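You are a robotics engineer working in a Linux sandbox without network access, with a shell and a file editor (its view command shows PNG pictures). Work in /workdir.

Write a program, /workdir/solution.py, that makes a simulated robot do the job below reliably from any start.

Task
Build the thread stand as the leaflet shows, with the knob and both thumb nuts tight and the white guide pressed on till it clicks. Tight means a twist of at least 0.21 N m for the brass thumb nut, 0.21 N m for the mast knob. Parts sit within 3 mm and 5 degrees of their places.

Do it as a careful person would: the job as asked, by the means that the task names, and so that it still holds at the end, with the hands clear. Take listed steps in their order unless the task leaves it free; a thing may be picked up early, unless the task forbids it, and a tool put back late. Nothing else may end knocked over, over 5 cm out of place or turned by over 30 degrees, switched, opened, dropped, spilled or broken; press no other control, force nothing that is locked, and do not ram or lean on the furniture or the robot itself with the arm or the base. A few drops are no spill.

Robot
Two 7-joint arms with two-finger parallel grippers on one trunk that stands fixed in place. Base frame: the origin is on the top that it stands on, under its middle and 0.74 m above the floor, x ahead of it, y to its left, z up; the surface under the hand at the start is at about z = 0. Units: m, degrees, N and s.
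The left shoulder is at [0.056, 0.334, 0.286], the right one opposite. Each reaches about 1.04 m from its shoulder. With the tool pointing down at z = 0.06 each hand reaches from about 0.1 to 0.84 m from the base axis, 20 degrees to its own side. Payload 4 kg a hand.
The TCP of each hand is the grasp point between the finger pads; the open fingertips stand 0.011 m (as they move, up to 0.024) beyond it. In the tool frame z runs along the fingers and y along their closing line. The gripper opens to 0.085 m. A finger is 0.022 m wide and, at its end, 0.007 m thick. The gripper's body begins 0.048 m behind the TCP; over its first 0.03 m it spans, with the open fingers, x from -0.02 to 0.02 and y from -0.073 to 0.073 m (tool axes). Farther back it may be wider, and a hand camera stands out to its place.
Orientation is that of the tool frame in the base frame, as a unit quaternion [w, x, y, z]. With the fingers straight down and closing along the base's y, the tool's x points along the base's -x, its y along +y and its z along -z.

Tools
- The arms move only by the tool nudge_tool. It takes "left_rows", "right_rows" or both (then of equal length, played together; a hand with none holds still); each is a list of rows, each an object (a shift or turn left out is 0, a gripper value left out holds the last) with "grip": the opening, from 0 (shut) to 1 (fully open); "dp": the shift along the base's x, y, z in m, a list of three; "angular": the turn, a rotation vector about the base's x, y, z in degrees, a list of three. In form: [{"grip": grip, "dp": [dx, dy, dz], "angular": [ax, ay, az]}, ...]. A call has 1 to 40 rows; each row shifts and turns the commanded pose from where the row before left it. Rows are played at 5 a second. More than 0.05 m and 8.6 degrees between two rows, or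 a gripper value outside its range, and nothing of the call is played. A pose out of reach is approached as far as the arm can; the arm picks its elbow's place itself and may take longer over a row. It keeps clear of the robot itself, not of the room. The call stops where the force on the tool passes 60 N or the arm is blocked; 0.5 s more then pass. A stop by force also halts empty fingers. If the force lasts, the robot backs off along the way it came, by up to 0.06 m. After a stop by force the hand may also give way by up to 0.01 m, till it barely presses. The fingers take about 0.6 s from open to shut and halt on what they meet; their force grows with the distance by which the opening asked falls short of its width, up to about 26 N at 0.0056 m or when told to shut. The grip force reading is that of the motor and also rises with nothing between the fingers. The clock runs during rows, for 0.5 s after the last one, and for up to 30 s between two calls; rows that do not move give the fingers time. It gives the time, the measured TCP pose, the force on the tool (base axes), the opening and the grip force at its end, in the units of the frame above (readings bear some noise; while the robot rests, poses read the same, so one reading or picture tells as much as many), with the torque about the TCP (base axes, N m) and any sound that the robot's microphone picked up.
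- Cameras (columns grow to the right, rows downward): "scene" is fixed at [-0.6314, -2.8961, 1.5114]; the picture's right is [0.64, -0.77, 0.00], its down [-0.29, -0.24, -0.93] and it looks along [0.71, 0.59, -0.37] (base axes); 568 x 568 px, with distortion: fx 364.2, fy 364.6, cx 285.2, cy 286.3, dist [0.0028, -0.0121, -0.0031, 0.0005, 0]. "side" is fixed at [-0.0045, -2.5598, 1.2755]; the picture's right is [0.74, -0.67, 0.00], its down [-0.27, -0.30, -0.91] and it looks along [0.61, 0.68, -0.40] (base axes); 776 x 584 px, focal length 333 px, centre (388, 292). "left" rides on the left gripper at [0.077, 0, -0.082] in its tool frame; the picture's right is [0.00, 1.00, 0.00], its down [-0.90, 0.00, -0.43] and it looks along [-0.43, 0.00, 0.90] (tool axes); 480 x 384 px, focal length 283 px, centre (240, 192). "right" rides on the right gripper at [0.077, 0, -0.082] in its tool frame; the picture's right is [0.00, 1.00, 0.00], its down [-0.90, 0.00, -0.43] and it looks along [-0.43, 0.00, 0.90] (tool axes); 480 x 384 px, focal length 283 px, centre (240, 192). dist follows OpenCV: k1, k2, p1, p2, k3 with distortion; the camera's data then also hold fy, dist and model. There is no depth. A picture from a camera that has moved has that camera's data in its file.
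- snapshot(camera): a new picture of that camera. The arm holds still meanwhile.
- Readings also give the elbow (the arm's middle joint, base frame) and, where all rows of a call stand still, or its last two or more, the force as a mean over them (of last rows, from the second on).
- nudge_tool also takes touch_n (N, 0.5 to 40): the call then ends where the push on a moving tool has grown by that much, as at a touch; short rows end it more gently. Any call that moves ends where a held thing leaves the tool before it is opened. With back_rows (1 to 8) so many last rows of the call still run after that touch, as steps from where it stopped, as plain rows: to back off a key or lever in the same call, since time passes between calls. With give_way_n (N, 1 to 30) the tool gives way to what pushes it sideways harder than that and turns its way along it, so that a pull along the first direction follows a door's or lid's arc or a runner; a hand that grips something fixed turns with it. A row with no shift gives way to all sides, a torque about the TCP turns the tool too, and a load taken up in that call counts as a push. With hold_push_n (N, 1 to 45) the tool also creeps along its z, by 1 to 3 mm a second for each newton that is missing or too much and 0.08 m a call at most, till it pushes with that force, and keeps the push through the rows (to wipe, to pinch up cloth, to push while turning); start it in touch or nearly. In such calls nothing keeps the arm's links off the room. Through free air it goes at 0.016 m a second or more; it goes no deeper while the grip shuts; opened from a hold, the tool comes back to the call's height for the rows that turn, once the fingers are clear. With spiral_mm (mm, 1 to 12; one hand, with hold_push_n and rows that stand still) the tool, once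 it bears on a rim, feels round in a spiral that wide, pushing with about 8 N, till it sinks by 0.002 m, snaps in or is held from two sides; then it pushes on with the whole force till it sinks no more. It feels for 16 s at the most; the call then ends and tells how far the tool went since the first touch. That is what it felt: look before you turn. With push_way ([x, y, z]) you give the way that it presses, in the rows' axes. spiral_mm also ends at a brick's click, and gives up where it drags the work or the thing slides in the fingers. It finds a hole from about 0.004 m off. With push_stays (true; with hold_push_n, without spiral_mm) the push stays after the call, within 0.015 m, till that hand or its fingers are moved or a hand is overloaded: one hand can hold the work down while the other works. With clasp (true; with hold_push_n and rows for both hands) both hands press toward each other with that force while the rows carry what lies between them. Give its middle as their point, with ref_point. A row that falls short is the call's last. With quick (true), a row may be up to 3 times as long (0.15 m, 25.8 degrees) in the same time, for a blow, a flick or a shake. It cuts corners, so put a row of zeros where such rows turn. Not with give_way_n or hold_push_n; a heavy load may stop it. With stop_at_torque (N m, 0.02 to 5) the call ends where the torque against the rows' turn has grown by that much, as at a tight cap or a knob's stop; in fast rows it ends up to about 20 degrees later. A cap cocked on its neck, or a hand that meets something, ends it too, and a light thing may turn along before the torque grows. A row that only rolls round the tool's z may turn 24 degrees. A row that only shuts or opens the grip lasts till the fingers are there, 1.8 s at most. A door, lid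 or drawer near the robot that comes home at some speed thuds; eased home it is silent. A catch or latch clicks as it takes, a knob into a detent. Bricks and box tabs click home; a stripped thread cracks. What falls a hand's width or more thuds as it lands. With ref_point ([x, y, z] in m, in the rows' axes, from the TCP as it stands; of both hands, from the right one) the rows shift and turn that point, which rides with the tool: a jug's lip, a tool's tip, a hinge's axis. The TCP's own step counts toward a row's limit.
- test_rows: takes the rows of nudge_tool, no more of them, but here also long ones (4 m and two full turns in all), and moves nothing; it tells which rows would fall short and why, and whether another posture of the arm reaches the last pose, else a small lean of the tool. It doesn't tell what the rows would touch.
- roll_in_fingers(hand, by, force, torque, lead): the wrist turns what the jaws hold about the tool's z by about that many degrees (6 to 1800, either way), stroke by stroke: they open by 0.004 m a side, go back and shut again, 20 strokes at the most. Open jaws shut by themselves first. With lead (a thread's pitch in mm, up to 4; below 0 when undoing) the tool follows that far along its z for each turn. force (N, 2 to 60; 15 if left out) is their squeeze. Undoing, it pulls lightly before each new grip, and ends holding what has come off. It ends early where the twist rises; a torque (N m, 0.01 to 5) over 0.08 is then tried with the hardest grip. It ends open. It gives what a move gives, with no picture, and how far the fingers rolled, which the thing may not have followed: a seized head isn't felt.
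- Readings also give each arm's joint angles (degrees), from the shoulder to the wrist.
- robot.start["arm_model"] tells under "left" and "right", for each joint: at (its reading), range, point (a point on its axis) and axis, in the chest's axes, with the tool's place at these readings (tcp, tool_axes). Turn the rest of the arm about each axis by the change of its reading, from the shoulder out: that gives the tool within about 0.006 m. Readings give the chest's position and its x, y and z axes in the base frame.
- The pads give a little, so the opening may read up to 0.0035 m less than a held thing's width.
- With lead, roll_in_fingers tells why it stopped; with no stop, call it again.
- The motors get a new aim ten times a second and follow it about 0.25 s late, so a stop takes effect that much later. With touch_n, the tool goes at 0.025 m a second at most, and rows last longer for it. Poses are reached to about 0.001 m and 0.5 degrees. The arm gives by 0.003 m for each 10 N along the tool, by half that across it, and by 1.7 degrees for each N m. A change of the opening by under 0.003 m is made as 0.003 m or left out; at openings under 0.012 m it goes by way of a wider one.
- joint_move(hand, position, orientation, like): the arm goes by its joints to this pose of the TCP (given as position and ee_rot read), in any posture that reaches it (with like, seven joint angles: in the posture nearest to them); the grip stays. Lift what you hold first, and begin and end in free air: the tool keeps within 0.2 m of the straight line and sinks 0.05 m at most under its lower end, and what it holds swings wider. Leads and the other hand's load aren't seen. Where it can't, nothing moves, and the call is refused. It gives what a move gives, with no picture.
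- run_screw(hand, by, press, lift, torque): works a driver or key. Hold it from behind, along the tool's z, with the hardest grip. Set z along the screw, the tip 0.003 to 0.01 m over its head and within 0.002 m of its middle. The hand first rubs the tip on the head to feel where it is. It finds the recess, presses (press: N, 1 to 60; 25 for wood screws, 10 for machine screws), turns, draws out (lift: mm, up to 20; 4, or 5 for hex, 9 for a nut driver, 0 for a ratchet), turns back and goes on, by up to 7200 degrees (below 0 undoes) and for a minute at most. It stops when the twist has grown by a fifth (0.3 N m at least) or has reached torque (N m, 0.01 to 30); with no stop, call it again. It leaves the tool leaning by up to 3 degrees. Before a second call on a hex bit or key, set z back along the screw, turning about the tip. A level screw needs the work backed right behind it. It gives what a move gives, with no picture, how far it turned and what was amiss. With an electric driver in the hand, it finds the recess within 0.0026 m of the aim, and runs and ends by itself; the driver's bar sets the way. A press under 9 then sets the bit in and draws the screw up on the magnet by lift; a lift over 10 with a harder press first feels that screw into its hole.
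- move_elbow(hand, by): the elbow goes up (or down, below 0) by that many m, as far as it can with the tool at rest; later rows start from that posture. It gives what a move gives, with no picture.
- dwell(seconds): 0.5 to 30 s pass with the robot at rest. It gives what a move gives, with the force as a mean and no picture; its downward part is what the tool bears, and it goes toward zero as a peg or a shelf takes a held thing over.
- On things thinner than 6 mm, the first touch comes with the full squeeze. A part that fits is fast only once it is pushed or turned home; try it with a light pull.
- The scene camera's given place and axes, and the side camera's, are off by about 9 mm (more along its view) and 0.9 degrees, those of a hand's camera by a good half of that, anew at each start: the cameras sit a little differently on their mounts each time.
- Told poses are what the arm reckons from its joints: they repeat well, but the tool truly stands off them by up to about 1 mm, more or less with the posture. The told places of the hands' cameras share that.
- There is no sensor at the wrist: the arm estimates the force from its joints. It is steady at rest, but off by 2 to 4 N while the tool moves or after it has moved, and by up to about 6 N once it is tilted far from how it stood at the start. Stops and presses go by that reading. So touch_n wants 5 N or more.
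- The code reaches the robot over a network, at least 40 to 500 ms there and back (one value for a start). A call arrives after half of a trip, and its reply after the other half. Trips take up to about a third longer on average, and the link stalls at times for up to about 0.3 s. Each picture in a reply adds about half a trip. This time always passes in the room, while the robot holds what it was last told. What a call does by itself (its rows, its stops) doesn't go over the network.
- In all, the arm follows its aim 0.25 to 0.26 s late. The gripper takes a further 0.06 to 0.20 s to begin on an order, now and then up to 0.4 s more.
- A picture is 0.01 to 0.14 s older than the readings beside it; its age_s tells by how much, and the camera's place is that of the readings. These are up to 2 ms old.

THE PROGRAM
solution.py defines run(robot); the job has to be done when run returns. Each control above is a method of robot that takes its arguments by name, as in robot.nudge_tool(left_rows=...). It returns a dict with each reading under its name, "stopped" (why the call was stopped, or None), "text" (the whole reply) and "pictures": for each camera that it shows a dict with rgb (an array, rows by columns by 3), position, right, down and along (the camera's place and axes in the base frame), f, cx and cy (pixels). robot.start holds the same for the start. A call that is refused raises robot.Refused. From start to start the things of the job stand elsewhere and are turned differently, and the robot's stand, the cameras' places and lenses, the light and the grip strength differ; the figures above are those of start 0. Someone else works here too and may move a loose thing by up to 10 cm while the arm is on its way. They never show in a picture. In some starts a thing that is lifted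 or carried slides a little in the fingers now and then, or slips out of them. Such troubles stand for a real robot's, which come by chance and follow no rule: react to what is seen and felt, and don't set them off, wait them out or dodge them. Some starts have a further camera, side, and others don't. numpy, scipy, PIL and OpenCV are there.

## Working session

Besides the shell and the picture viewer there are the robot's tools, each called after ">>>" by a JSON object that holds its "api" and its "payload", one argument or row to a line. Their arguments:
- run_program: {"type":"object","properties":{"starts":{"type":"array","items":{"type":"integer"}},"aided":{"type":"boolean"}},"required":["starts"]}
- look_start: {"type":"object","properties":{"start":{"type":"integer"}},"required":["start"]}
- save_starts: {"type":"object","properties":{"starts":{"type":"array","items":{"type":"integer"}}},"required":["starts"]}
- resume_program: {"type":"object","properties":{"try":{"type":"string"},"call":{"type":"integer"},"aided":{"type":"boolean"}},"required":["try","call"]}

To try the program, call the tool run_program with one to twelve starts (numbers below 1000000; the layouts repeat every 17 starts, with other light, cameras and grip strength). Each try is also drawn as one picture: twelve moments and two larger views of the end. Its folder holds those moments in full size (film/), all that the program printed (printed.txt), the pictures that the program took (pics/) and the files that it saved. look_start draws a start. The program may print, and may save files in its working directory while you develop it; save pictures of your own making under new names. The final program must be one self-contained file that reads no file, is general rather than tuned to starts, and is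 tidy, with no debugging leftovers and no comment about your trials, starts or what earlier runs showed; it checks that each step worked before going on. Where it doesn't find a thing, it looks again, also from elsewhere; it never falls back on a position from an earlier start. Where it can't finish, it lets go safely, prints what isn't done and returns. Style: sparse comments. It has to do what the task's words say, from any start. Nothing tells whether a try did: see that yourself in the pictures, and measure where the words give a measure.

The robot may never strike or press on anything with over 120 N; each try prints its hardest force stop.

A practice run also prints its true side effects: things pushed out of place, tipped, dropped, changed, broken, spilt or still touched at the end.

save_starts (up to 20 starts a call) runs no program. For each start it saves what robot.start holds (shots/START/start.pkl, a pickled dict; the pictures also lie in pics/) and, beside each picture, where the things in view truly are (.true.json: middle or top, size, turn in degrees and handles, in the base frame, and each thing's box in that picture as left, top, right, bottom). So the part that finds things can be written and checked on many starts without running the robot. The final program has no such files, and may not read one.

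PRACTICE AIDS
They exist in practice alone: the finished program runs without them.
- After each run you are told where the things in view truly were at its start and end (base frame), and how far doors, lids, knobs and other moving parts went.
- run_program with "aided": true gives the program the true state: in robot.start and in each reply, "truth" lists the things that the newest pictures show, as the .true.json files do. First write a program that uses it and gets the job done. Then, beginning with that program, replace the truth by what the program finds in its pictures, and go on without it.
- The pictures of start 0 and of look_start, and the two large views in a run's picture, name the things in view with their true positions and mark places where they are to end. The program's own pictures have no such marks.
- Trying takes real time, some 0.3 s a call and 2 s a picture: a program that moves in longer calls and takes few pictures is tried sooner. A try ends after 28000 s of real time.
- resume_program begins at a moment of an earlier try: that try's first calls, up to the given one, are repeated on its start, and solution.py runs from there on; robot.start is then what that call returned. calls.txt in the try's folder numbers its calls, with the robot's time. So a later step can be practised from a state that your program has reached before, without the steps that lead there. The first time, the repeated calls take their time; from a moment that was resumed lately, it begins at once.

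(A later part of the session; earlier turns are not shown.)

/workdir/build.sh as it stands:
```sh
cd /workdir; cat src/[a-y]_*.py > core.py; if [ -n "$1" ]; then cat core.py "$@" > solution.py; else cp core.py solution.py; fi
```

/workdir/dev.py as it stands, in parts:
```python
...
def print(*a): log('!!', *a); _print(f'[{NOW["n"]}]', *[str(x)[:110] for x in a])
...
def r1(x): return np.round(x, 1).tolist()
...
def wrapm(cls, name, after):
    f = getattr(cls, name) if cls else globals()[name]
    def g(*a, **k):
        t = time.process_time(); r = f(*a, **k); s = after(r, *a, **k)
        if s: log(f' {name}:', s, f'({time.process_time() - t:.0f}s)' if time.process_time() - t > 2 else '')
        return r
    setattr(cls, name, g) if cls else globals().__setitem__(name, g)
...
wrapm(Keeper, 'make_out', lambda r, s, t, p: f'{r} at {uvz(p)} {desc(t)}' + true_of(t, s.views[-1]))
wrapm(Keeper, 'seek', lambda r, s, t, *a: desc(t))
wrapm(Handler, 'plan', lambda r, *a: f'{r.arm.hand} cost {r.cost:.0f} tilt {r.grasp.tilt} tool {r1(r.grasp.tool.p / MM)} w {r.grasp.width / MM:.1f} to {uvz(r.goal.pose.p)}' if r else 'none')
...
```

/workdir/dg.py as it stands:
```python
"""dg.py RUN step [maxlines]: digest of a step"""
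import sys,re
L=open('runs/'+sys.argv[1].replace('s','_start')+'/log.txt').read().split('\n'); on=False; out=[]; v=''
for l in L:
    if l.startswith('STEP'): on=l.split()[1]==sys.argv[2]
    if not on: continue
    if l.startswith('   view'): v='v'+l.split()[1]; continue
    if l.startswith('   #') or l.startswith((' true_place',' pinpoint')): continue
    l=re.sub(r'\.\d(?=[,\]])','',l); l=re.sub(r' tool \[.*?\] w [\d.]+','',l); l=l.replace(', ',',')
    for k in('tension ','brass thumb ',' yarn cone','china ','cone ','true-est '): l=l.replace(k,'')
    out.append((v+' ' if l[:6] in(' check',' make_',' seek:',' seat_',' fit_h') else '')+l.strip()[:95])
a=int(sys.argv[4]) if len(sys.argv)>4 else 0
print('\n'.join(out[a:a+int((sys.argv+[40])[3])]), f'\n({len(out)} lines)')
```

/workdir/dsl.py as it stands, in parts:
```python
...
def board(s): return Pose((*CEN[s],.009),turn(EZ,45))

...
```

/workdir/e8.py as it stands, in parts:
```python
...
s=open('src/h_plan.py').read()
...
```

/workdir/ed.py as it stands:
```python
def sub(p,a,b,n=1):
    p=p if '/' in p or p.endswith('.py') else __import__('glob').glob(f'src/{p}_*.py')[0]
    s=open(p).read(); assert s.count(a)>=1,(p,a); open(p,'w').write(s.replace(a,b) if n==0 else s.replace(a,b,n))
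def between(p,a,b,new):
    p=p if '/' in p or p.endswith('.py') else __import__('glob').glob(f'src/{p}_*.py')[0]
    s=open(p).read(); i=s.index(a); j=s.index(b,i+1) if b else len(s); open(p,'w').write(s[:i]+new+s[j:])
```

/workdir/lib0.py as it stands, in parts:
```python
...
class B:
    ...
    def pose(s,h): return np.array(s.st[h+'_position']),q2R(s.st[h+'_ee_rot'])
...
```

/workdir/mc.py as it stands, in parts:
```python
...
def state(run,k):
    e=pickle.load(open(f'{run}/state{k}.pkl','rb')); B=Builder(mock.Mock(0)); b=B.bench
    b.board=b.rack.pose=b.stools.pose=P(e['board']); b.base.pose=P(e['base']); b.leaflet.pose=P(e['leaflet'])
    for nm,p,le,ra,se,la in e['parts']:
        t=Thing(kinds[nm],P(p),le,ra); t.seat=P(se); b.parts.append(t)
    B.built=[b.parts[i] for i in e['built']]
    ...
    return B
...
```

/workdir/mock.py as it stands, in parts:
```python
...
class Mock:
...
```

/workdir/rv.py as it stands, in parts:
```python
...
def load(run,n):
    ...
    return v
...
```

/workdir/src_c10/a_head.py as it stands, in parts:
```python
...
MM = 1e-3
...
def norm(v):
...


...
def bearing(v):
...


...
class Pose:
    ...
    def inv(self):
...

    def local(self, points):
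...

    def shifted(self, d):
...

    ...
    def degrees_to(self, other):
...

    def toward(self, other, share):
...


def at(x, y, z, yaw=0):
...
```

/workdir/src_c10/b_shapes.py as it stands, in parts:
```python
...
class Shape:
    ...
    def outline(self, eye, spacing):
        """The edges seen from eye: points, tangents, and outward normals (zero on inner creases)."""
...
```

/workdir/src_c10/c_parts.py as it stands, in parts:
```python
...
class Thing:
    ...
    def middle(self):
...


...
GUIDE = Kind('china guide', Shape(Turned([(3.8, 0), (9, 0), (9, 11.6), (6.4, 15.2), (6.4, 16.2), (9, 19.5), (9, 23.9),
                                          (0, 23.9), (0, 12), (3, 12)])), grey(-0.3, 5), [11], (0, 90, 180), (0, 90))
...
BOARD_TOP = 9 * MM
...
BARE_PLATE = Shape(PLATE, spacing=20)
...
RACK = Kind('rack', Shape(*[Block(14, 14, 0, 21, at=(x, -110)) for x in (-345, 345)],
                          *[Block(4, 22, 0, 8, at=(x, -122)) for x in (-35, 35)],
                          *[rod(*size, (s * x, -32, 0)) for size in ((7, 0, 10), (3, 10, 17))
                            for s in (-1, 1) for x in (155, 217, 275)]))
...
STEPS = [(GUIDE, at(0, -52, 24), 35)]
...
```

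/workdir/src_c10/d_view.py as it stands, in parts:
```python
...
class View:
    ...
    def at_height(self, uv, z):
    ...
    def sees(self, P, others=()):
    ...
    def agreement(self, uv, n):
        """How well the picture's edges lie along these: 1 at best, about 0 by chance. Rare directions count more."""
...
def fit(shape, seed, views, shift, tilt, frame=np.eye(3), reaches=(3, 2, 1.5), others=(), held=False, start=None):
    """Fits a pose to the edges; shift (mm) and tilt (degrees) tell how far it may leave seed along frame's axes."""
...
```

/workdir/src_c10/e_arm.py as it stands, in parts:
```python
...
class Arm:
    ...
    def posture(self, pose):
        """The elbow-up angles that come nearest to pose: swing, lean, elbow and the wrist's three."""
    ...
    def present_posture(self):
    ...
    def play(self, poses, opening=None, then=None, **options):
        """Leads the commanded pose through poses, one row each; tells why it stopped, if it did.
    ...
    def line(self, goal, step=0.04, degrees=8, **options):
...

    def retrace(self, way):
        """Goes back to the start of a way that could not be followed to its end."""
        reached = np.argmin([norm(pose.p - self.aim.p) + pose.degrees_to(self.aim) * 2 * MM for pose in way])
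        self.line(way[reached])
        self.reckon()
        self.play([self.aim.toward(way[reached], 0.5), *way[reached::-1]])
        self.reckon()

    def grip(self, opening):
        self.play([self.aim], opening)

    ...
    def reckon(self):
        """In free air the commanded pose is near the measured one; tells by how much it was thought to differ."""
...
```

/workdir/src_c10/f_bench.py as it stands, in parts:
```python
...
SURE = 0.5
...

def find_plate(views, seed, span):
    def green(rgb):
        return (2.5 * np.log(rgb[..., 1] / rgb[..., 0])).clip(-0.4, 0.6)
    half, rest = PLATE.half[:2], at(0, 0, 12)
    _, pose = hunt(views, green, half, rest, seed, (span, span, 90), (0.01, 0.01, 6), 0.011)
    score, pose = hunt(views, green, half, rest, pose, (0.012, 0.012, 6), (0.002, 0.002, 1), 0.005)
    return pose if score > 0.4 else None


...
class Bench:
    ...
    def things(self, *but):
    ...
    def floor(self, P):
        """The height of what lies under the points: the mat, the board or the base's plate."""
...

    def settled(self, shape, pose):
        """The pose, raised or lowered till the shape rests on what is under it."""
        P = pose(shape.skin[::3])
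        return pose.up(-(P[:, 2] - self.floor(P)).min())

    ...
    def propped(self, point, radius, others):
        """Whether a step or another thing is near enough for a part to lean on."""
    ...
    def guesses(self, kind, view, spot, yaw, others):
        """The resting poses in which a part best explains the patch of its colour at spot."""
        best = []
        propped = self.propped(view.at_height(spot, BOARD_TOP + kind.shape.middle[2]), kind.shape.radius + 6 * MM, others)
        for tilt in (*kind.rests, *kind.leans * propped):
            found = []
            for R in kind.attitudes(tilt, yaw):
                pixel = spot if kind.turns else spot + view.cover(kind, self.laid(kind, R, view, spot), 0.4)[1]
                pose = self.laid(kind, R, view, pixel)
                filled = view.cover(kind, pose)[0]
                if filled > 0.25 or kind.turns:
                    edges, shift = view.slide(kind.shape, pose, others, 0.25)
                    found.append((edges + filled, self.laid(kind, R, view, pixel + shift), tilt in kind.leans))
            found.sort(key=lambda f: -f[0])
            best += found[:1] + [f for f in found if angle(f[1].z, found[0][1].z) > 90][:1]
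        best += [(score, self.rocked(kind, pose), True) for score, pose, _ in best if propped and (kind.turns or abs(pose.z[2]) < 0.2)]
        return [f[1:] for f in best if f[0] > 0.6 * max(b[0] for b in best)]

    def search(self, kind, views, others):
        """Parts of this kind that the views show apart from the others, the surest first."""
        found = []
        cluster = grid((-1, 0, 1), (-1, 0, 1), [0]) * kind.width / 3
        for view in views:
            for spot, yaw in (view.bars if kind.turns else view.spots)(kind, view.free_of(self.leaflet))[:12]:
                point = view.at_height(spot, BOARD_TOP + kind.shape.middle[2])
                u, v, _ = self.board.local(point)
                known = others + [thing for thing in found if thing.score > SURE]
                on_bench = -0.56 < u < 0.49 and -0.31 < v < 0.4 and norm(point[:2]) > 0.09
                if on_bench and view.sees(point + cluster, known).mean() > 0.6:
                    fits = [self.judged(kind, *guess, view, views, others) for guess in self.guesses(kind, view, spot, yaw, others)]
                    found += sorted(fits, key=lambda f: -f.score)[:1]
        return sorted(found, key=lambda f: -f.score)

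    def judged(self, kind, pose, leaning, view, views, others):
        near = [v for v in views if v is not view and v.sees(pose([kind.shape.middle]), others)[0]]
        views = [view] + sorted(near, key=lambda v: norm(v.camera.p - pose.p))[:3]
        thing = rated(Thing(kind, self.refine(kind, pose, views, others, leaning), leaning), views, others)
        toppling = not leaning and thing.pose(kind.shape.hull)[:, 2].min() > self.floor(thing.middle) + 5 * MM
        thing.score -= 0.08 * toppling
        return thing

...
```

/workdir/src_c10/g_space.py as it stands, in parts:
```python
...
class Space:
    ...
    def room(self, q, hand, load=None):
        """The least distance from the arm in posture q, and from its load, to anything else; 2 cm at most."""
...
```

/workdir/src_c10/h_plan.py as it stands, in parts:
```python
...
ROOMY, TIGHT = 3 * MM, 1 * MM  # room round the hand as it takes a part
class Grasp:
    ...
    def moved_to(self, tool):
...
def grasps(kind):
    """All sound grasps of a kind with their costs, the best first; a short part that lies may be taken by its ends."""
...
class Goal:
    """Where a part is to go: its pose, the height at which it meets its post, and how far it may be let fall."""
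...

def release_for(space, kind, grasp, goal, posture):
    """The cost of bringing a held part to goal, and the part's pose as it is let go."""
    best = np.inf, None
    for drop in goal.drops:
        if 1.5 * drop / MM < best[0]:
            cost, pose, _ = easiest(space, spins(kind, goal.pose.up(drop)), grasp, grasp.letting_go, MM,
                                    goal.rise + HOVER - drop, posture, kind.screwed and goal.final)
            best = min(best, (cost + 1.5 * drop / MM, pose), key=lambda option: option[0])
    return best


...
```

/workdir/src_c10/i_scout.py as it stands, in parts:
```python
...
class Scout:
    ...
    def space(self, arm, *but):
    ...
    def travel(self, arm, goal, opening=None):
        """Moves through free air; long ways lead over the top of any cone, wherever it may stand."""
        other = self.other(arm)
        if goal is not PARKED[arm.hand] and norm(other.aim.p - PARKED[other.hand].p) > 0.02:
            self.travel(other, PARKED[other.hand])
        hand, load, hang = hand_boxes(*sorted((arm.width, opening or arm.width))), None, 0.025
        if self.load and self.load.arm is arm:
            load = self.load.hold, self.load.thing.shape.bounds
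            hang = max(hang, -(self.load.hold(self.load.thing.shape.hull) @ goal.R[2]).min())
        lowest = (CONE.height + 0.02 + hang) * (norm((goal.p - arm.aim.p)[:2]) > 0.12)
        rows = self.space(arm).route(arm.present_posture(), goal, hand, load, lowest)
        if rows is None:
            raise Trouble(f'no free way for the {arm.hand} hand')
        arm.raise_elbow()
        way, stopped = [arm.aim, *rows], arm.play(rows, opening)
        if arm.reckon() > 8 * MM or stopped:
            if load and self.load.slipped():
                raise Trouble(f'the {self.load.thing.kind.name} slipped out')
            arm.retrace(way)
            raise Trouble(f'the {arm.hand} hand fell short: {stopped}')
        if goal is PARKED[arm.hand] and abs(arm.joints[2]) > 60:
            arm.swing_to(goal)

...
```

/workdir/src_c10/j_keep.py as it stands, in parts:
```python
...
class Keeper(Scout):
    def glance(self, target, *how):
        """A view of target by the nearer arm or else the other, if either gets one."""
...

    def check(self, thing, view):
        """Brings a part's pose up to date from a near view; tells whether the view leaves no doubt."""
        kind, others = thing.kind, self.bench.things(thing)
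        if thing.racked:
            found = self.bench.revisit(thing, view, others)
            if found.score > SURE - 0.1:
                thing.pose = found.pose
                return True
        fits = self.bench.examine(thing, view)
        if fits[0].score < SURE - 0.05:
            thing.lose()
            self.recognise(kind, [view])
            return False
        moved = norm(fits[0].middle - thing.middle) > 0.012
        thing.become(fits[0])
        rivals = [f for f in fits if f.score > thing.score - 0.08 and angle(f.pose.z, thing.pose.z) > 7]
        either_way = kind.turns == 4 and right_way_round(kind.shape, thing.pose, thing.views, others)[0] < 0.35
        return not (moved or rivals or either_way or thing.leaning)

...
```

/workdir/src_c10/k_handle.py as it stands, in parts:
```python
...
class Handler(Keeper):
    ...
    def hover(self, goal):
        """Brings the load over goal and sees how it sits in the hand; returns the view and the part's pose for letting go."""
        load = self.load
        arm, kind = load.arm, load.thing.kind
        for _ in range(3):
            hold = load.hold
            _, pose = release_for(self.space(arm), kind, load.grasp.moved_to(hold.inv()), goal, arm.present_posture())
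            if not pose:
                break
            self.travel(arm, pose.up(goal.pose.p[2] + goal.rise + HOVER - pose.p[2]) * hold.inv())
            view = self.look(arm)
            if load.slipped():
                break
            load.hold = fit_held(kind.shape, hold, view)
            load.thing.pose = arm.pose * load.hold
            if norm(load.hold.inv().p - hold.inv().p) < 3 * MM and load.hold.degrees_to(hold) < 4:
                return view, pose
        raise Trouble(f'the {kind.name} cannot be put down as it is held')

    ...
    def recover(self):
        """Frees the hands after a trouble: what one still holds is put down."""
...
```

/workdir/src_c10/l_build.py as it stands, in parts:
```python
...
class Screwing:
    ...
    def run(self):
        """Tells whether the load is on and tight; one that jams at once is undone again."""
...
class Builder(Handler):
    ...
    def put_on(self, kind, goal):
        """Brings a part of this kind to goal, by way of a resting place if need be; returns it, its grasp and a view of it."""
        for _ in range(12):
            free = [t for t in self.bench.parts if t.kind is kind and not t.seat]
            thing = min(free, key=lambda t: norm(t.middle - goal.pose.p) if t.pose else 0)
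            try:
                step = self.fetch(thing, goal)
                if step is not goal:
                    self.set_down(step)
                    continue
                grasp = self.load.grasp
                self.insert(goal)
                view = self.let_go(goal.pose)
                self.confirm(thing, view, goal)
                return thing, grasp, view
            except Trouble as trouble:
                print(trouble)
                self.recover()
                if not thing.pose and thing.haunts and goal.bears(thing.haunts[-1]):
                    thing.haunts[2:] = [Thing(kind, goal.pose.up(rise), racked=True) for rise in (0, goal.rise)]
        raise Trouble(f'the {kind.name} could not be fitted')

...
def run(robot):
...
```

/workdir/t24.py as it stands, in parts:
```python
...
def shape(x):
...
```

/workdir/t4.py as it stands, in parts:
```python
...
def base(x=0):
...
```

```bash
cd /workdir && python3 dg.py 027s70 0 24; grep -n "STEP 18" -A3 runs/027_start74/log.txt | head -3; python3 dg.py 027s74 18 25; cat drop.py; cat t47.py
```

```text
STEP 0 guide after call 37 t79.1 cpu 12
v16 check: True guide [92,112,8] t88 s0.73 | [0,-0,0] t88
plan: right cost 114 tilt 60 to [0,-52,24] (3s)
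!! the guide cannot be put down as it is held
DROP guide 5 [0,1,125]
!! the guide slipped out
v59 seek: guide [484,182,0] t90 s0.51 (22s)
v60 check: False guide LOST
v63 make_out: False at [484,182,0] guide LOST (3s)
v68 seek: guide [474,-125,0] t90 s0.51 (2s)
v69 check: False guide LOST
v72 make_out: False at [474,-125,0] guide LOST (3s)
v81 make_out: False at [482,187,-0] guide LOST (3s)
v84 make_out: False at [476,-101,-0] guide LOST (4s)
v125 make_out: False at [201,-290,-0] guide LOST (3s)
v128 make_out: False at [177,-292,-0] guide LOST (3s)
!! the guide is not to be found
v136 make_out: False at [482,128,-0] guide LOST (2s)
v139 make_out: False at [479,174,-0] guide LOST (3s)
v184 make_out: False at [468,275,-0] guide LOST (3s)
v187 make_out: False at [166,-289,-0] guide LOST (3s)
!! the guide is not to be found
v196 make_out: False at [479,-61,-0] guide LOST (3s)
v199 make_out: False at [480,170,-0] guide LOST (3s) 
(63 lines)
789:STEP 18 mast knob after call 561 t1252.2 cpu 118
790-   #562 t1255.1 l9 [192.2, 49.4, 117.3] F[1.0, -0.2, 1.6] w84.8 J3,7 9,133 e0.62  
791-   view 145 #563 look_at
STEP 18 mast knob after call 561 t1252.2 cpu 118
v145 check: True mast knob [165,50,12] t1 s0.82
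plan: left cost 15 tilt 0 to [-0,32,258]
DROP mast knob 7 [219,-25,300]
!! the mast knob slipped out
v147 seek: mast knob [211,117,12] t180 s0.78
v148 check: True mast knob [211,116,12] t179 s1.03
plan: none (8s)
plan: none (8s)
plan: right cost 130 tilt 120 to [-111,-148,13] (9s)
!! the mast knob slipped out
!! the mast knob is not to be found
!! the mast knob is not to be found
!! the mast knob is not to be found
!! the mast knob is not to be found
!! the mast knob is not to be found
!! the mast knob is not to be found
!! the mast knob is not to be found
!! the mast knob is not to be found
!! the mast knob is not to be found
!! the mast knob is not to be found
!! Stopped: the mast knob could not be fitted. Not done: mast knob
END t2406.2 calls 1208 views 429 cpu 186
 
(24 lines)


# dev: forced drops
DROP = {'rng': None, 'armed': False}
_bi = Builder.build_in
def build_in(self, kind, *a):
    if DROP['rng'] is None:
        DROP['rng'] = np.random.default_rng(int(abs(self.bench.board.p[0]) * 1e7) % 100000)
    DROP['armed'] = DROP['rng'].random() < (0.25 if kind is DISC else 0.45)
    _bi(self, kind, *a)
Builder.build_in = build_in
_play = Arm.play
def play(self, poses, opening=None, then=None, **o):
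    b = NOW['b']
    if DROP['armed'] and b.load and b.load.arm is self and traceback.extract_stack()[-2].name == 'travel':
        DROP['armed'] = False
        k = min(len(poses) // 2, max(0, int(DROP['rng'].integers(-2, 9))))
        _play(self, [self.aim] + poses[:k], None, min(0.085, self.width + 0.012))
        log('DROP', b.load.thing.kind.name, k, uvz((self.pose * b.load.hold)(b.load.thing.shape.middle)))
        _play(self, [self.aim], 0)
        return 'dropped'
    return _play(self, poses, opening, then, **o)
Arm.play = play
def print(*a):
    log('!!', *a)
    if str(a[0]).startswith(('Stopped', 'The thread')): _print(str(a[0])[:70])
import pickle,glob,collections
IX=[]
for r in sorted(glob.glob('runs/0[12][7801234]_start*')):
    for f in sorted(glob.glob(r+'/v[0-9]*.pkl')):
        d=pickle.load(open(f,'rb'))
        if 'extra' not in d: continue
        IX.append((r[5:].replace('_start','s'),int(f[-7:-4]),d['tag'],len(d['extra']['built']),[(o['name'],o['centre'],o['tilt']) for o in d['truth'] or [] if 'tilt' in o and 'centre' in o]))
pickle.dump(IX,open('index.pkl','wb'))
C=collections.defaultdict(list)
for r,n,tag,step,T in IX:
    for name,c,t in T:
        if t>120: C[r,name].append(n)
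for k,v in C.items(): print(k,v[:3],len(v))
print(len(IX), max(t for *_,T in IX for *_,t in T))
```

```bash
cd /workdir && export OMP_NUM_THREADS=1; sed -n '/STEP 0/,/DROP/p' runs/027_start70/log.txt | cut -c1-150; cat mock.py | head -60; cat t26.py
```

```text
STEP 0 china guide after call 37 t79.1 cpu 12
   #38 t91.7 l5 [69.1, 99.3, 114.4] F[-0.2, 0.5, -1.1] w85.1 J3,7 19,-74 e0.65  
   view 16 #39 look_at
 check: True china guide [92.0, 112.5, 8.9] t88 s0.73 | true-est [0.1, -0.9, 0.1] t88 
 plan: right cost 114 tilt 60 tool [21.2, 0.0, 15.1] w 17.9 to [0.0, -52.0, 24.0] (3s)
   #40 t99.0 l10 [284.8, 352.8, 331.0] F[0.5, 1.1, 0.0] w85.1 J3,7 17,7 e0.68  
   #41 t104.4 r22 [65.6, 109.6, 68.9] F[0.0, -0.5, -2.7] w32.3 J3,7 6,39 e0.55  
   view 17 #42 take
 pinpoint: [-0.2, -1.1, 0.2] 1.0deg like 0.88 
   #43 t108.2 r12 [87.4, 114.3, 30.3] F[-1.2, -0.9, -1.4] w32.3 J3,7 6,41 e0.52 {'touch_n': 9} 
   #44 t109.7 r1 [87.2, 114.2, 31.0] F[-1.9, -0.6, 0.1] w16.8 J3,7 6,41 e0.52  
   #45 t111.3 r4 [87.2, 114.1, 61.0] F[1.2, 0.7, -2.2] w16.8 J3,7 7,40 e0.53  
!! the china guide cannot be put down as it is held
   #46 t112.7 r3 [87.0, 114.1, 80.2] F[-1.4, 0.3, -3.0] w16.8 J3,7 8,39 e0.55  
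   #47 t116.2 r6 [-0.9, 4.3, 147.1] F[1.0, 0.6, -1.1] w28.4 J3,7 28,13 e0.61  {'heard': 'thud'}
DROP china guide 5 [0.1, 1.6, 125.0]
"""Kinematic stand-in for quick checks of the logic (no physics; pictures replayed or blank)."""
import pickle,numpy as np
from scipy.spatial.transform import Rotation as Rot
import lib0
class Refused(Exception): pass
class Mock:
    Refused=Refused
    def __init__(s,start=0,render=None):
        s.start=pickle.load(open(f'shots/{start}/start.pkl','rb')); s.st=dict(s.start); s.render=render; s.t=0; s.calls=0
        s.P={h:(np.array(s.st[h+'_position']),lib0.q2R(s.st[h+'_ee_rot'])) for h in('left','right')}
    def out(s):
        s.calls+=1
        for h,(p,R) in s.P.items():
            s.st[h+'_position']=p.tolist(); s.st[h+'_ee_rot']=lib0.R2q(R); s.st[h+'_joint angles']=lib0.like(h,p,R)
        s.st['t']=round(s.t,1); s.st['stopped']=None; return dict(s.st)
    def nudge_tool(s,left_rows=None,right_rows=None,**k):
        for h,rows in(('left',left_rows),('right',right_rows)):
            if not rows: continue
            assert len(rows)<=40
            for r in rows:
                p,R=s.P[h]; d=np.array(r.get('dp',[0,0,0])); w=np.array(r.get('angular',[0,0,0]))
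                roll=np.linalg.norm(d)<1e-9 and np.linalg.norm(np.cross(w,R[:,2]))<.05
                assert np.linalg.norm(d)<=.05 and np.linalg.norm(w)<=(24 if roll else 8.6),(d,w)
                s.P[h]=(p+d,Rot.from_rotvec(w,degrees=True).as_matrix()@R)
                if 'grip' in r: s.st[h+'_gripper_width']=r['grip']*.085
            s.t+=.2*len(rows)+.7
        return s.out()
    def joint_move(s,hand,position,orientation,like=None):
        s.P[hand]=(np.array(position),lib0.q2R(orientation)); s.t+=8; return s.out()
    def move_elbow(s,hand,by): s.calls-=1; return s.out()
    def snapshot(s,camera):
        p,R=s.P[camera]; C=R@lib0.CAM_R
        pic=dict(position=p+R@lib0.CAM_P,right=C[:,0],down=C[:,1],along=C[:,2],f=283.,cx=240,cy=192)
        pic['rgb']=s.render(pic); return {'pictures':{camera:pic}}
"""whole build on the kinematic mock with perfect perception"""
from t20 import *
import core as C
class M(mock.Mock):
    def nudge_tool(s,**k):
        h='left' if 'left_rows' in k else 'right'; r=super().nudge_tool(**k)
        w=s.want
        if w and r[h+'_gripper_width']<w and s.hand==h: s.st[h+'_gripper_width']=r[h+'_gripper_width']=w
        if k.get('hold_push_n',0)>20: r['heard']='snap'
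        if 'stop_at_torque' in k and 'hold_push_n' not in k:
            s.k+=1
            if s.k>8: r['stopped']='torque'
        return r
class V:
    def __init__(s,arm): s.arm=arm; s.tool=arm.pose
Arm.look=lambda a:V(a)
Keeper.make_out=lambda *a:False; Keeper.check=lambda s,t,v:True; Keeper.watch=lambda *a:False; Handler.pinpoint=lambda s,t,v:t.pose; C.fit_held=lambda sh,h,v:h
Builder.true_place=lambda *a:np.zeros(3); Builder.seat_in=lambda *a:(1,0)
_sk=[-6,0]*99; Builder.skew=lambda *a:_sk.pop(0)
_lo=Handler.lower
def lo(s,tool,left):
    if s.load.thing.kind.screwed and left: _lo(s,tool.up(left-.002),0); s.robot.k=0; return left-.002
    return _lo(s,tool,left)
Handler.lower=lo
_d=Space.detour
def det(s,*a):
    t=time.time(); r=_d(s,*a); print(f' D{r and len(r)}({time.time()-t:.0f}s)',end=''); return r
Space.detour=det
_take=Handler.take
def take(s,t,P):
    s.robot.want=P.grasp.width; s.robot.hand=P.arm.hand
    if P.cost>62 or not P.goal.final: print(f" {t.kind.name[-8:]}:{P.arm.hand[0]}{P.cost:.0f}t{P.grasp.tilt}"+('' if P.goal.final else f'>{np.round(s.bench.board.local(P.goal.pose.p)[:2]/MM).astype(int)}'),end='',flush=True)
    _take(s,t,P)
Handler.take=take
_lg=Handler.let_go
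def lg(s,p): s.robot.want=0; return _lg(s,p)
Handler.let_go=lg
for s in map(int,sys.argv[1:]):
    S,b=setup(s); m=M(s); m.want=m.k=0; B=Builder(m); B.bench=b
    for t in b.parts[:9]: t.racked=True
    g=[t for t in b.parts if t.kind is GUIDE][0]
    if angle(g.pose.z,EZ)<60:
        R=turn(EZ,70)@turn(EY,90); g.pose=b.settled(g.shape,Pose(g.middle-R@g.shape.middle,R))
    for a in B.arms.values(): a.swing_to(PARKED[a.hand])
    t0=time.time(); print('s',s,end='')
    try: B.build(); B.clear_off()
    except Trouble as e: print('STOP',e)
    print(f' | robot {m.t:.0f}s calls {m.calls} cpu {time.time()-t0:.0f}s',flush=True)
```

```bash
cd /workdir && export OMP_NUM_THREADS=1; sh build.sh; cat t20.py | head -30; cat > t54.py <<'E'
from rv import *
import mock
v=load('runs/027_start70',17); b=v.bench
m=mock.Mock(0); m.start.update(v.state['start']); B=Builder(m); B.bench=b
g=[t for t in b.parts if t.kind is GUIDE][0]
arm=B.arms['right']; arm.aim=v.tool
sp=B.space(arm,g); goal=Goal(GUIDE.shape,b.base.pose*STEPS[0][1],BOARD_TOP+35*MM)
G=[x for c,x in grasps(GUIDE) if x.tilt==60 and norm(x.tool.p/MM-[21.2,0,15.1])<.2][0]
for d in [(0,0,0),(.5,0,0),(-.5,0,0),(0,0,.7),(0,0,-.7)]:
    h=G.tool.inv().shifted(np.array(d)*MM); gr=G.moved_to(h.inv())
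    c,p=release_for(sp,GUIDE,gr,goal,arm.posture(v.tool))
    print(d,round(c,1),p and (np.round(arm.posture(p*gr.tool),1), round(sp.room(arm.posture(p*gr.tool),gr.letting_go)/MM,2), np.round((p.p-goal.pose.p)/MM,1)))
E
python3 t54.py
```

```text
from dsl import *
import mock,time,collections
kinds={k.name:k for k in LOOSE+[r[0] for r in RACKED]}
def setup(s):
    arms,V=views(RUNS[s],15); b=bench(s,arms,V)
    b.parts=[Thing(kinds[n],Pose(p,R)) for n,p,R in pickle.load(open(f'found{s}.pkl','rb'))[0]]
    S=Scout(mock.Mock(s)); S.bench=b
    for a in S.arms.values(): a.aim=PARKED[a.hand]; a.joints[6]=a.side*a.posture(a.aim)[5]
    return S,b
def culprit(b,th,tool,hand,arm):
    out=[(hand.gaps(tool.local(t.pose(t.shape.skin))).min(),t.kind.name[-7:]) for t in b.things(th)]
    c=tool(hand.corners); out.append(((c[...,2]-b.floor(c)).min()+.002,'floor'))
    g,n=min(out); 
    if g<.003 and n!='floor':
        t=[t for t in b.things(th) if t.kind.name[-7:]==n]; 
        P=np.vstack([tool.local(x.pose(x.shape.skin)) for x in t]); d=norm(np.maximum(abs(P[:,None]-hand.mid)-hand.core,0)).min(0); n+=str(d.argmin())
    return f'{n}:{g*1e3:.0f}'
def why(s,kind,uv,tilts,point=(0,4.5),h=0):
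    S,b=setup(s); th=min([t for t in b.parts if t.kind is kind],key=lambda t:norm(b.board.local(t.middle)[:2]-np.array(uv)*MM))
    print('s',s,kind.name,'axis',np.round(b.board.R.T@th.pose.z,2),np.round(b.board.local(th.middle)/MM))
    for tilt in tilts:
        g=Grasp(kind,kind.holds[h],tilt,*point); line=f' t{tilt} {"" if g.sound else "unsound"}'; c=collections.Counter()
        for a in S.arms.values():
            sp=S.space(a,th)
            for k,p in enumerate(spins(kind,th.pose)):
                tool=p*g.tool
                if angle(tool.z,-EZ)>70 or abs(tool.R[2,1])>.7: continue
                q=a.posture(tool)
                if not a.reaches(tool): c[a.hand[0]+'J%d'%np.argmax((q<=LIMITS[:,0])|(q>=LIMITS[:,1]))]+=1; continue
                r=sp.room(q,g.taking)
(0, 0, 0) 44.1 (array([14.3, 69. , 68.8, 65.1, 71.8, 44.7]), np.float64(1.03), array([0. , 0. , 0.5]))
(0.5, 0, 0) 43.0 (array([14.3, 69. , 68.8, 65.1, 71.8, 44.7]), np.float64(1.47), array([0. , 0. , 0.5]))
(-0.5, 0, 0) inf None
(0, 0, 0.7) 43.2 (array([14.2, 69. , 68.8, 65.1, 71.8, 44.7]), np.float64(1.38), array([0. , 0. , 0.5]))
(0, 0, -0.7) inf None
```

```bash
cd /workdir && export OMP_NUM_THREADS=1; cat > e1.py <<'E'
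from ed import *
sub('f','''    def settled(self, shape, pose):''','''    def spotted(self, kind, view, pixel):
        """About where the middle of a part is that shows at pixel."""
        height = kind.shape.middle[2]
        return view.at_height(pixel, height + max(BOARD_TOP, self.floor(view.at_height(pixel, height + 0.02))))

    def covers(self, point, slack=0):
        u, v, _ = self.board.local(point)
        return -0.56 < u < 0.466 + slack and -0.285 - slack < v < 0.4 and norm(point[:2]) > 0.09

    def settled(self, shape, pose):''')
sub('f','self.propped(view.at_height(spot, BOARD_TOP + kind.shape.middle[2]), kind','self.propped(self.spotted(kind, view, spot), kind')
between('f','''                point = view.at_height(spot, BOARD_TOP''','''    def judged(''','''                point = self.spotted(kind, view, spot)
                known = others + [thing for thing in found if thing.score > SURE]
                if self.covers(point, 0.025) and view.sees(point + cluster, known).mean() > 0.6:
                    fits = [self.judged(kind, *guess, view, views, others) for guess in self.guesses(kind, view, spot, yaw, others)]
                    found += sorted((f for f in fits if self.covers(f.middle)), key=lambda f: -f.score)[:1]
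        return sorted(found, key=lambda f: -f.score)

''')
sub('h','def release_for(space, kind, grasp, goal, posture):','def release_for(space, kind, grasp, goal, posture, clearance=TIGHT):')
sub('h','grasp, grasp.letting_go, MM,','grasp, grasp.letting_go, clearance,')
sub('k','load.grasp.moved_to(hold.inv()), goal, arm.present_posture())','load.grasp.moved_to(hold.inv()), goal, arm.present_posture(), TIGHT / 10)')
between('e','    def retrace(','    def grip(','''    def retrace(self, way, aloft):
        """Goes back along a way that could not be followed to its end: to its start or, to stay aloft, to its top."""
        reached = np.argmin([norm(pose.p - self.aim.p) + pose.degrees_to(self.aim) * 2 * MM for pose in way])
        first = np.argmax([round(pose.p[2], 2) for pose in way[:reached + 1]]) if aloft else 0
        self.line(way[reached])
        self.reckon()
        self.play([self.aim.toward(way[reached], 0.5), *way[first:reached + 1][::-1]])
        self.reckon()

''')
sub('i','arm.retrace(way)','arm.retrace(way, aloft=bool(load))')
sub('j','''    def check(self, thing, view):''','''    def follow_base(self):
        """Looks whether the base has been pushed, on the board or with it; returns its move."""
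        bench = self.bench
        view = self.glance(bench.base.pose.p, 0.42)
        if not view:
            return Pose()
        others = bench.things(bench.base)
        seed = find_plate([view], bench.base.pose, 0.1, 24) or bench.base.pose
        move = fit(BARE_PLATE, seed, [view], (5, 5, 0), (0, 0, 2), reaches=(6, 4, 2, 1.5), others=others) * bench.base.pose.inv()

        def gain(shape, pose):
            now, before = (view.agreement(*view.outline(shape, p, others[1:])[1:3]) for p in (move * pose, pose))
            return now - before

        if gain(BARE_PLATE, bench.base.pose) < 0.3:
            return Pose()
        whole = gain(RACK.shape, bench.rack.pose) > 0
        for thing in bench.things():
            if thing.seat or thing is bench.base or whole and (thing.racked or thing is bench.rack):
                thing.pose = move * thing.pose
        bench.board = bench.rack.pose
        return move

    def check(self, thing, view):''')
sub('f','def find_plate(views, seed, span):','def find_plate(views, seed, span, yaw=90):')
sub('f','(span, span, 90)','(span, span, yaw)')
E
python3 e1.py; sh build.sh; cat > t55.py <<'E'
from rv import *
import time
for n in range(19,31):
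    v=load('runs/027_start70',n); b=v.bench
    f=b.search(GUIDE,[v],b.things())
    print(n,v.tag,[(np.round(b.board.local(x.middle)/MM).tolist(),round(x.score,2)) for x in f[:2]])
E
python3 t55.py; python3 dg.py 027s66 13 30
```

```text
19 look_at [([12.0, -35.0, 22.0], np.float64(0.88))]
20 look_at [([11.0, -37.0, 22.0], np.float64(0.51)), ([240.0, -283.0, -0.0], np.float64(0.24))]
21 look_at [([12.0, -36.0, 22.0], np.float64(0.81)), ([169.0, -282.0, -0.0], np.float64(0.24))]
22 look_at []
23 look_at []
24 look_at []
25 look_at [([16.0, -34.0, 27.0], np.float64(0.68))]
26 look_at [([13.0, -33.0, 22.0], np.float64(0.6)), ([82.0, -29.0, 27.0], np.float64(0.16))]
27 look_at []
28 look_at []
29 look_at [([17.0, -33.0, 27.0], np.float64(0.63)), ([464.0, 304.0, -0.0], np.float64(0.25))]
30 look_at [([17.0, -35.0, 27.0], np.float64(0.77)), ([335.0, -285.0, -0.0], np.float64(0.28))]
STEP 13 purple after call 489 t1135.8 cpu 159
v123 check: True purple [-460,59,47] t1 s0.73 | [0,0,-0] t0
plan: left cost 12 tilt 0 to [-66,32,23]
DROP purple 2 [-381,22,100]
!! the purple slipped out
v125 seek: purple [-485,10,15] t95 s0.72
v126 check: True purple [-485,10,15] t95 s0.75 | [-1,-0,-0] t96
plan: left cost 68 tilt 105 to [-144,-200,20] (6s)
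!! the left hand fell short: None
v128 seek: purple [-533,-57,15] t96 s0.72
v129 check: True purple [-534,-57,15] t96 s0.73 | [-1,1,-0] t96
plan: none (7s)
plan: none (7s)
plan: none (8s)
plan: none (8s)
plan_rescue: right cost 63 tilt 136 to [-144,-200,20] (4s)
v131 fit_held: [1,-0,1] [0,0,-0] e0.68 [10,-0,8] tilt 111
lower: left 0.3 of 0,off [0,-0]
v132 check: True purple [-197,-202,14] t98 s0.62 | [-2,-1,0] t95
v133 check: True purple [-199,-202,15] t96 s0.66 | [-1,-0,-0] t96
plan: right cost 66 tilt 60 to [-160,-200,-9] (2s)
v135 fit_held: [0,0,0] [-0,0,0] e0.74 [-0,0,0] tilt 0
lower: left 0.7 of 0,off [0,-0]
v136 check: True purple [-159,-200,47] t0 s0.74 | [-0,-0,-0] t0
v137 check: True purple [-159,-200,47] t0 s0.76 | [-0,-0,-0] t0
plan: right cost 3 tilt 0 to [-66,32,23]
v139 fit_held: [-0,0,-0] [-0,-0,-0] e0.65 [0,0,0] tilt 1
lower: left 52.2 of 64,off [-0,-0]
v140 fit_held: [0,0,-0] [-0,-0,-0] e0.21 [-0,-0,1] tilt 17
lower: left 21.2 of 64,off [-1,1] 
(150 lines)
```

```bash
cd /workdir && export OMP_NUM_THREADS=1; cat > t56.py <<'E'
from rv import *
import time,mock
def test(run,ns):
  for n in ns:
    v=load(run,n); b=v.bench
    if v.held or v.outline(BARE_PLATE,b.base.pose)[3]<0.45 or norm(v.camera.p-b.base.pose.p)<0.3: continue
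    K=Keeper.__new__(Keeper); K.bench=b; K.glance=lambda *a:v
    p0,b0=b.base.pose,b.board; t=time.time(); mv=K.follow_base()
    tr=[o for o in v.truth or [] if 'base' in o['name']]
    print(run[-2:],n,v.tag,np.round((b.base.pose.p-p0.p)[:2]/MM,1),round(bearing(mv.R[:,0]),1),'whole' if b.board is not b0 else '', tr and np.round((np.array(tr[0].get('centre',tr[0].get('top')))-p0.p)[:2]/MM,1),f'{time.time()-t:.1f}s')
test('runs/027_start66',range(100,260,3))
test('runs/027_start74',range(100,400,12))
E
python3 t56.py
```

```text
66 145 look_at [-12.   12.2] -1.7 whole [] 0.0s
66 148 let_go [-10.6  11.2] -2.1 whole [] 0.0s
66 154 look_at [0. 0.] 0.0  [] 0.0s
66 157 look_at [-10.8  10.6] -2.2 whole [-11.5  10. ] 0.0s
66 160 look_at [-10.3  10.6] -2.0 whole [] 0.0s
66 163 look_at [-10.2  10.2] -2.2 whole [] 0.0s
66 166 look_at [0. 0.] 0.0  [] 0.0s
66 169 look_at [0. 0.] 0.0  [] 0.0s
66 178 look_at [0. 0.] 0.0  [] 0.0s
66 181 look_at [0. 0.] 0.0  [] 0.0s
66 184 look_at [0. 0.] 0.0  [] 0.0s
66 193 look_at [0. 0.] 0.0  [] 0.0s
66 196 look_at [0. 0.] 0.0  [] 0.0s
66 199 look_at [0. 0.] 0.0  [] 0.0s
66 208 look_at [0. 0.] 0.0  [] 0.0s
66 211 look_at [0. 0.] 0.0  [] 0.0s
66 214 look_at [-11.2  11. ] -2.1 whole [-11.5  10. ] 0.0s
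66 217 look_at [-10.7  10.6] -2.2 whole [-11.5  10. ] 0.0s
66 220 look_at [-10.7  10.4] -2.0 whole [-11.5  10. ] 0.0s
66 223 look_at [0. 0.] 0.0  [] 0.0s
66 226 look_at [0. 0.] 0.0  [] 0.0s
66 232 look_at [0. 0.] 0.0  [] 0.0s
66 235 look_at [0. 0.] 0.0  [] 0.0s
66 238 look_at [-11.2  10.7] -2.2 whole [-11.5  10. ] 0.0s
66 241 look_at [-10.4  10.2] -2.1 whole [] 0.0s
66 244 look_at [-10.2  10.6] -2.0 whole [] 0.0s
66 250 look_at [-11.   10.6] -2.0 whole [-11.5  10. ] 0.0s
66 253 look_at [-10.9  10.7] -2.1 whole [] 0.0s
66 256 look_at [-10.2  10.1] -2.1 whole [] 0.0s
66 259 look_at [0. 0.] 0.0  [] 0.0s
74 136 look_at [0. 0.] 0.0  [] 0.0s
74 316 look_at [0. 0.] 0.0  [] 0.0s
```

```bash
cd /workdir && export OMP_NUM_THREADS=1; cat > t57.py <<'E'
from rv import *
for n in (154,166,169,178,193,208,223,259,160,214):
    view=load('runs/027_start66',n); bench=view.bench; others=bench.things(bench.base)
    seed=find_plate([view], bench.base.pose, 0.1, 24)
    p=fit(BARE_PLATE, seed or bench.base.pose, [view], (5, 5, 0), (0, 0, 2), reaches=(6, 4, 2, 1.5), others=others)
    print(n,seed and np.round((seed.p-bench.base.pose.p)/MM),np.round((p.p-bench.base.pose.p)/MM),[round(view.agreement(*view.outline(BARE_PLATE,q,others)[1:3]),2) for q in (p,bench.base.pose)],round(view.outline(BARE_PLATE,p,others)[3],2), round(norm(view.camera.p-p.p),2))
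E
python3 t57.py; python3 rv.py 027_start66 3 0.7 154 166 223
```

```text
154 None [ 1. -3.  0.] [np.float64(0.54), np.float64(0.31)] 0.34 0.32
166 None [-0. -0.  0.] [np.float64(0.34), np.float64(0.27)] 0.33 0.32
169 None [ 3. -4.  0.] [np.float64(0.48), np.float64(0.28)] 0.32 0.31
178 None [-1. -1.  0.] [np.float64(0.33), np.float64(0.24)] 0.35 0.32
193 None [ 4. -5.  0.] [np.float64(0.47), np.float64(0.31)] 0.36 0.32
208 [-10.  10.   0.] [-11.  11.  -0.] [np.float64(0.62), np.float64(0.43)] 0.64 0.31
223 [-13.  13.   0.] [-11.  11.  -0.] [np.float64(0.67), np.float64(0.4)] 0.58 0.32
259 None [ 1. -2.  0.] [np.float64(0.46), np.float64(0.27)] 0.35 0.32
160 [-11.  11.   0.] [-10.  11.  -0.] [np.float64(0.73), np.float64(0.36)] 0.61 0.36
214 [-10.  10.   0.] [-11.  11.  -0.] [np.float64(0.77), np.float64(0.36)] 0.81 0.32
```

View /workdir/v.png

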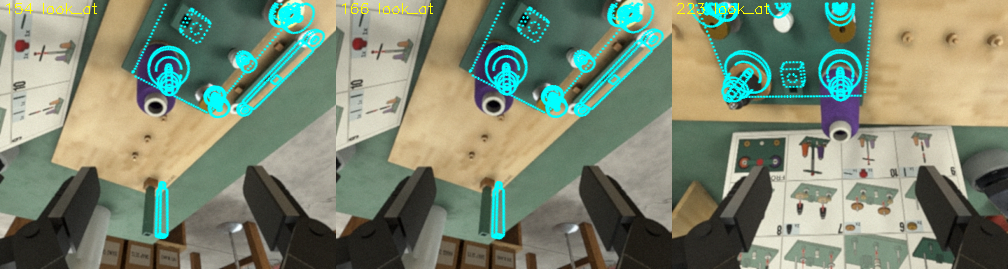

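```bash
cd /workdir && export OMP_NUM_THREADS=1; cat > e2.py <<'E'
from ed import *
between('j','    def follow_base(','    def check(','''    def follow_base(self):
        """Looks whether the base has been pushed, on the board or with it; returns its move."""
        bench, base = self.bench, self.bench.base
        view = self.glance(base.pose.p, 0.33)
        seed = view and find_plate([view], base.pose, 0.1, 24)
        if not seed:
            return Pose()
        others = bench.things(base, bench.rack)
        plate = fit(BARE_PLATE, seed, [view], (5, 5, 0), (0, 0, 2), reaches=(6, 4, 2, 1.5), others=others)
        move = plate * base.pose.inv()

        def gain(shape, pose):
            now, before = (view.agreement(*view.outline(shape, way, others)[1:3]) for way in (move * pose, pose))
            return now - before

        if norm(plate(BARE_PLATE.hull) - base.pose(BARE_PLATE.hull)).max() < 3 * MM or gain(BARE_PLATE, base.pose) < 0.15:
            return Pose()
        whole = gain(RACK.shape, bench.rack.pose) > 0
        for thing in bench.things():
            if thing.seat or thing is base or whole and (thing.racked or thing is bench.rack):
                thing.pose = move * thing.pose
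        bench.board = bench.rack.pose
        return move

''')
sub('l','''                self.recover()
''','''                self.recover()
                goal.pose = self.follow_base() * goal.pose
''')
sub('dev.py',"wrapm(Keeper, 'seek',","wrapm(Keeper, 'follow_base', lambda r, s: f'{r1((r(s.bench.base.pose.p) - s.bench.base.pose.p) / MM)} {bearing(r.R[:, 0]):.1f}')\nwrapm(Keeper, 'seek',")
E
python3 e2.py; sh build.sh; cat > t56.py <<'E'
from rv import *
import time,mock
out=[]
for run in sorted(glob.glob('runs/02[147]_start*')):
  if run.endswith('66'): continue
  N=len(glob.glob(run+'/v[0-9]*.pkl'))
  for n in range(16,N,3):
    d=pickle.load(open(f'{run}/v{n:03d}.pkl','rb'))
    if d['extra']['load'] or not .27<norm(np.array(d['position'])-d['extra']['base'][0])<.4: continue
    v=load(run,n); b=v.bench
    if v.outline(BARE_PLATE,b.base.pose)[3]<0.6: continue
    K=Keeper.__new__(Keeper); K.bench=b; K.glance=lambda *a:v
    p0=b.base.pose; mv=K.follow_base(); a=norm(b.base.pose.p-p0.p)
    b.base.pose=p0*at(7,-5,0,2); K.follow_base()
    out.append((a/MM,norm(b.base.pose.p-p0.p)/MM,len(v.state['built'])))
out=np.array(out); print(len(out),'false moves',(out[:,0]>0).sum(),out[out[:,0]>0].round(1).tolist(),'err',np.percentile(out[:,1],[50,80,95]).round(1), out[out[:,1]>3].round(1).tolist())
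E
python3 t56.py
```

```text
77 false moves 4 [[2.3, 2.3, 8.0], [27.7, 27.7, 8.0], [28.4, 28.3, 8.0], [27.8, 27.8, 8.0]] err [1.  1.4 8.6] [[27.7, 27.7, 8.0], [28.4, 28.3, 8.0], [27.8, 27.8, 8.0], [0.0, 8.6, 18.0], [0.0, 8.6, 18.0], [0.0, 8.6, 18.0]]
```

```bash
cd /workdir && export OMP_NUM_THREADS=1; sed -i 's/    b.base.pose=p0\*at(7/    a and print(run,n,round(a\/MM,1))\n    b.base.pose=p0*at(7/' t56.py; python3 t56.py | head -5 & sed -i "s#runs/0\[12\]\[7801234\]_start\*#runs/0[12][78012346]_start*#" t47.py; python3 t47.py | grep -v "^('02[04]" ; wait; awk 'length>125' core.py | wc -l; awk 'length>120' core.py | wc -l; python3 -m pyflakes core.py; python3 -m pycodestyle --version
```

```text
('022s37', 'guide arm') [96, 97, 98] 8
('026s59', 'brass thumb nut') [62, 63] 2
('027s66', 'brass thumb nut') [85, 86, 87] 3
('027s68', 'tension spring') [46, 47, 48] 77
('027s69', 'mast knob') [165, 166] 2
('027s74', 'mast knob') [149] 1
9946 180
runs/024_start51 103 2.3
runs/024_start51 127 27.7
runs/024_start51 133 28.4
runs/024_start51 139 27.8
77 false moves 4 [[2.3, 2.3, 8.0], [27.7, 27.7, 8.0], [28.4, 28.3, 8.0], [27.8, 27.8, 8.0]] err [1.  1.4 8.6] [[27.7, 27.7, 8.0], [28.4, 28.3, 8.0], [27.8, 27.8, 8.0], [0.0, 8.6, 18.0], [0.0, 8.6, 18.0], [0.0, 8.6, 18.0]]
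16
40
python3.13: No module named pyflakes
python3.13: No module named pycodestyle
```

```bash
cd /workdir && awk 'length>120 {print FILENAME":"FNR": "$0}' src/*.py | sed 's#src/##; s#_[a-z]*.py##' | cut -c1-170
```

```text
c:12:     def __init__(self, name, shape, tint=None, holds=(), rests=(0,), asides=(0,), turns=0, screwed=False, reversible=False):
c:21:         yaws = (yaw, yaw + 180) if yaw is not None else range(0, 360 if tilt % 180 else 1, 45 if tilt in self.leans else 15)
c:60: CONE = Shape(Turned([(19, 0), (29, 0), (29, 5.5), (28.6, 5.6), (20.2, 99), (11, 100.5), (11, 112), (7.5, 112), (7.5, 90)]))
c:63: DISC = Kind('tension disc', Shape(Turned([(4, 0), (15, 0.9), (15, 3.5), (4, 4.4)])), grey(-1, 5), [2.5], reversible=True)
c:64: SPRING = Kind('tension spring', Shape(ring(4.5, 6.6, 0, 17.8)), grey(-5, -0.5), [13, 9], (0, 90), (0, 90), reversible=True)
c:67: PAD = Kind('cork pad', Shape(ring(4.4, 29, 0, 9.6)), ((0.055, 0.17), (-0.26, -0.07), ANY), [6], asides=(0, 20), reversible=True)
c:74: SILVER_MAST = Kind('silver mast', Shape(Block(5, 5, 0, 20), Block(9, 9, 20, 120), Block(5, 5, 120, 128), rod(2.5, 128, 138)),
c:76: GUIDE_ARM = Kind('guide arm', Shape(Block(57, 11, 0, 10, hole=(5.7, 11)), *[ring(4.5, 11, 1, 9, (x, 0, 0)) for x in (-66, 66)]),
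c:91:                                   ((0, 155, -8, 1), (-10, 125, -40, -8), (-22, 90, -85, -40), (-37, 55, -140, -85))], spacing=10))
d:117:         return cv2.fillConvexPoly(self.free.copy(), np.round(self.hull(leaflet.shape, leaflet.pose)).astype(np.int32), 0)
d:120:         """The pixels and bearings at which two straight edges run side by side, as far apart and as long as the part."""
e:99:                 stopped = self.read(self.robot.nudge_tool(**{self.hand + '_rows': rows[first:first + 40]}, **options))['stopped']
f:11:     sides = [(np.c_[t, s + 0 * t, 0 * t], s * EY) for s in (-1, 1)] + [(np.c_[s + 0 * t, t, 0 * t], s * EX) for s in (-1, 1)]
f:123:     slides = [np.unique(np.round(v.project(place + shifts) - v.project(place)), axis=0, return_inverse=True) for v in views]
f:208:         best += [(score, self.rocked(kind, pose), True) for score, pose, _ in best if propped and (kind.turns or abs(pose.z[2]) < 0.2)]
f:220:                     fits = [self.judged(kind, *guess, view, views, others) for guess in self.guesses(kind, view, spot, yaw, others)]
f:236:         pose = fit(haunt.shape, haunt.pose, [view], (1.5, 1.5, 0.3), 2 if haunt.leaning else (0.7, 0.7, 2), others=others)
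g:27:                                 beads(other.shoulder * [1, 1, 0], other.shoulder, 0.055), beads(other.shoulder, elbow, 0.07),
g:83:         stops = next((a for flare in (0.25, 0.03) for a in arches if all(free(a[k], a[k + 1], flare) for k in (1, 0, 2))), None)
h:12:     """A way to hold a part where it is so wide: the tool, turned by R in the part's frame, has that spot on its pads."""
h:23:         self.sound = abs(self.width - wide) < 3.5 * MM and hand_boxes(self.width + 2 * MM).gaps(np.c_[x, y, z]).min() > 0
h:58:         options += [(skew + 8 * abs(k) + 3 * n, Grasp(kind, spot, Grasp(kind, spot, kind.width, R, *point).width, R, *point))
h:69:         slack = self.rise - np.clip(0.6 * shape.height, 0.012, 0.025) if self.final else 0.004 + 0.004 * (pose.z[2] < 0.7)
h:156:     room = np.array([(norm((points - p)[:, :2]) - 0.4 * points[:, 2]).min() for p in board(cells / 100)]).reshape(81, 51)
h:166:         merit = free.clip(max=0.04) + handy - 0.01 * unit(spots) @ R[:, 2] + thing.kind.turns * bench.floor(spots).clip(max=0.01)
i:5: PARKED = {'right': Pose((0.38, -0.42, 0.3), turn(EZ, -15) @ DOWN), 'left': Pose((0.46, 0.58, 0.34), turn(EZ, 30) @ DOWN)}
j:44:         if found.score < least or any(t.kind is kind and norm(t.middle - found.middle) < 0.8 * kind.width for t in others):
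j:111:         if norm(plate(BARE_PLATE.hull) - base.pose(BARE_PLATE.hull)).max() < 3 * MM or gain(BARE_PLATE, base.pose) < 0.15:
k:18:         near = [t for t in self.bench.parts if t.pose and not t.seat and t is not thing and norm(t.middle - thing.middle) < 0.22]
k:38:         _, pose, _ = easiest(self.space(arm), spins(GUIDE, Pose(top)), grasp, hand_boxes(0), ROOMY, 0.03, arm.present_posture())
k:49:         blocked = sum((t.shape.inside(t.pose.local(around)) for t in bench.things(thing)), bench.floor(around) > around[..., 2])
k:124:         """Brings the load over goal and sees how it sits in the hand; returns the view and the part's pose for letting go."""
k:129:             _, pose = release_for(self.space(arm), kind, load.grasp.moved_to(hold.inv()), goal, arm.present_posture(), TIGHT / 10)
k:173:                 goals = (goal for tilt in load.thing.kind.asides for goal in resting_places(self.bench, load.thing, tilt)
l:78:         plate = fit(BARE_PLATE, bench.base.pose, [view], (1, 1, 0.5), (0.05, 0.05, 0.2), others=bench.things(bench.base))
l:122:                 if norm(aside) < 5.5 * MM and left < max(3 * MM, depth - (0.006 if last_try and kind.turns == 4 else 0.012)):
l:151:         """By what margin the view shows the part on its post (one from above tells less), and how high over its place."""
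l:177:             poses = [fit(beam.shape, place * at(0, 0, 0, yaw), [view], (2, 2, 1), (1, 1, 4), others=others, reaches=(5, 3, 2, 1.5))
l:179:             score, yaw = max((likeness(beam.kind, pose, [view], others), bearing(place.R.T @ pose.R[:, 0])) for pose in poses)
l:201:         """Brings a part of this kind to goal, by way of a resting place if need be; returns it, its grasp and a view of it."""
```

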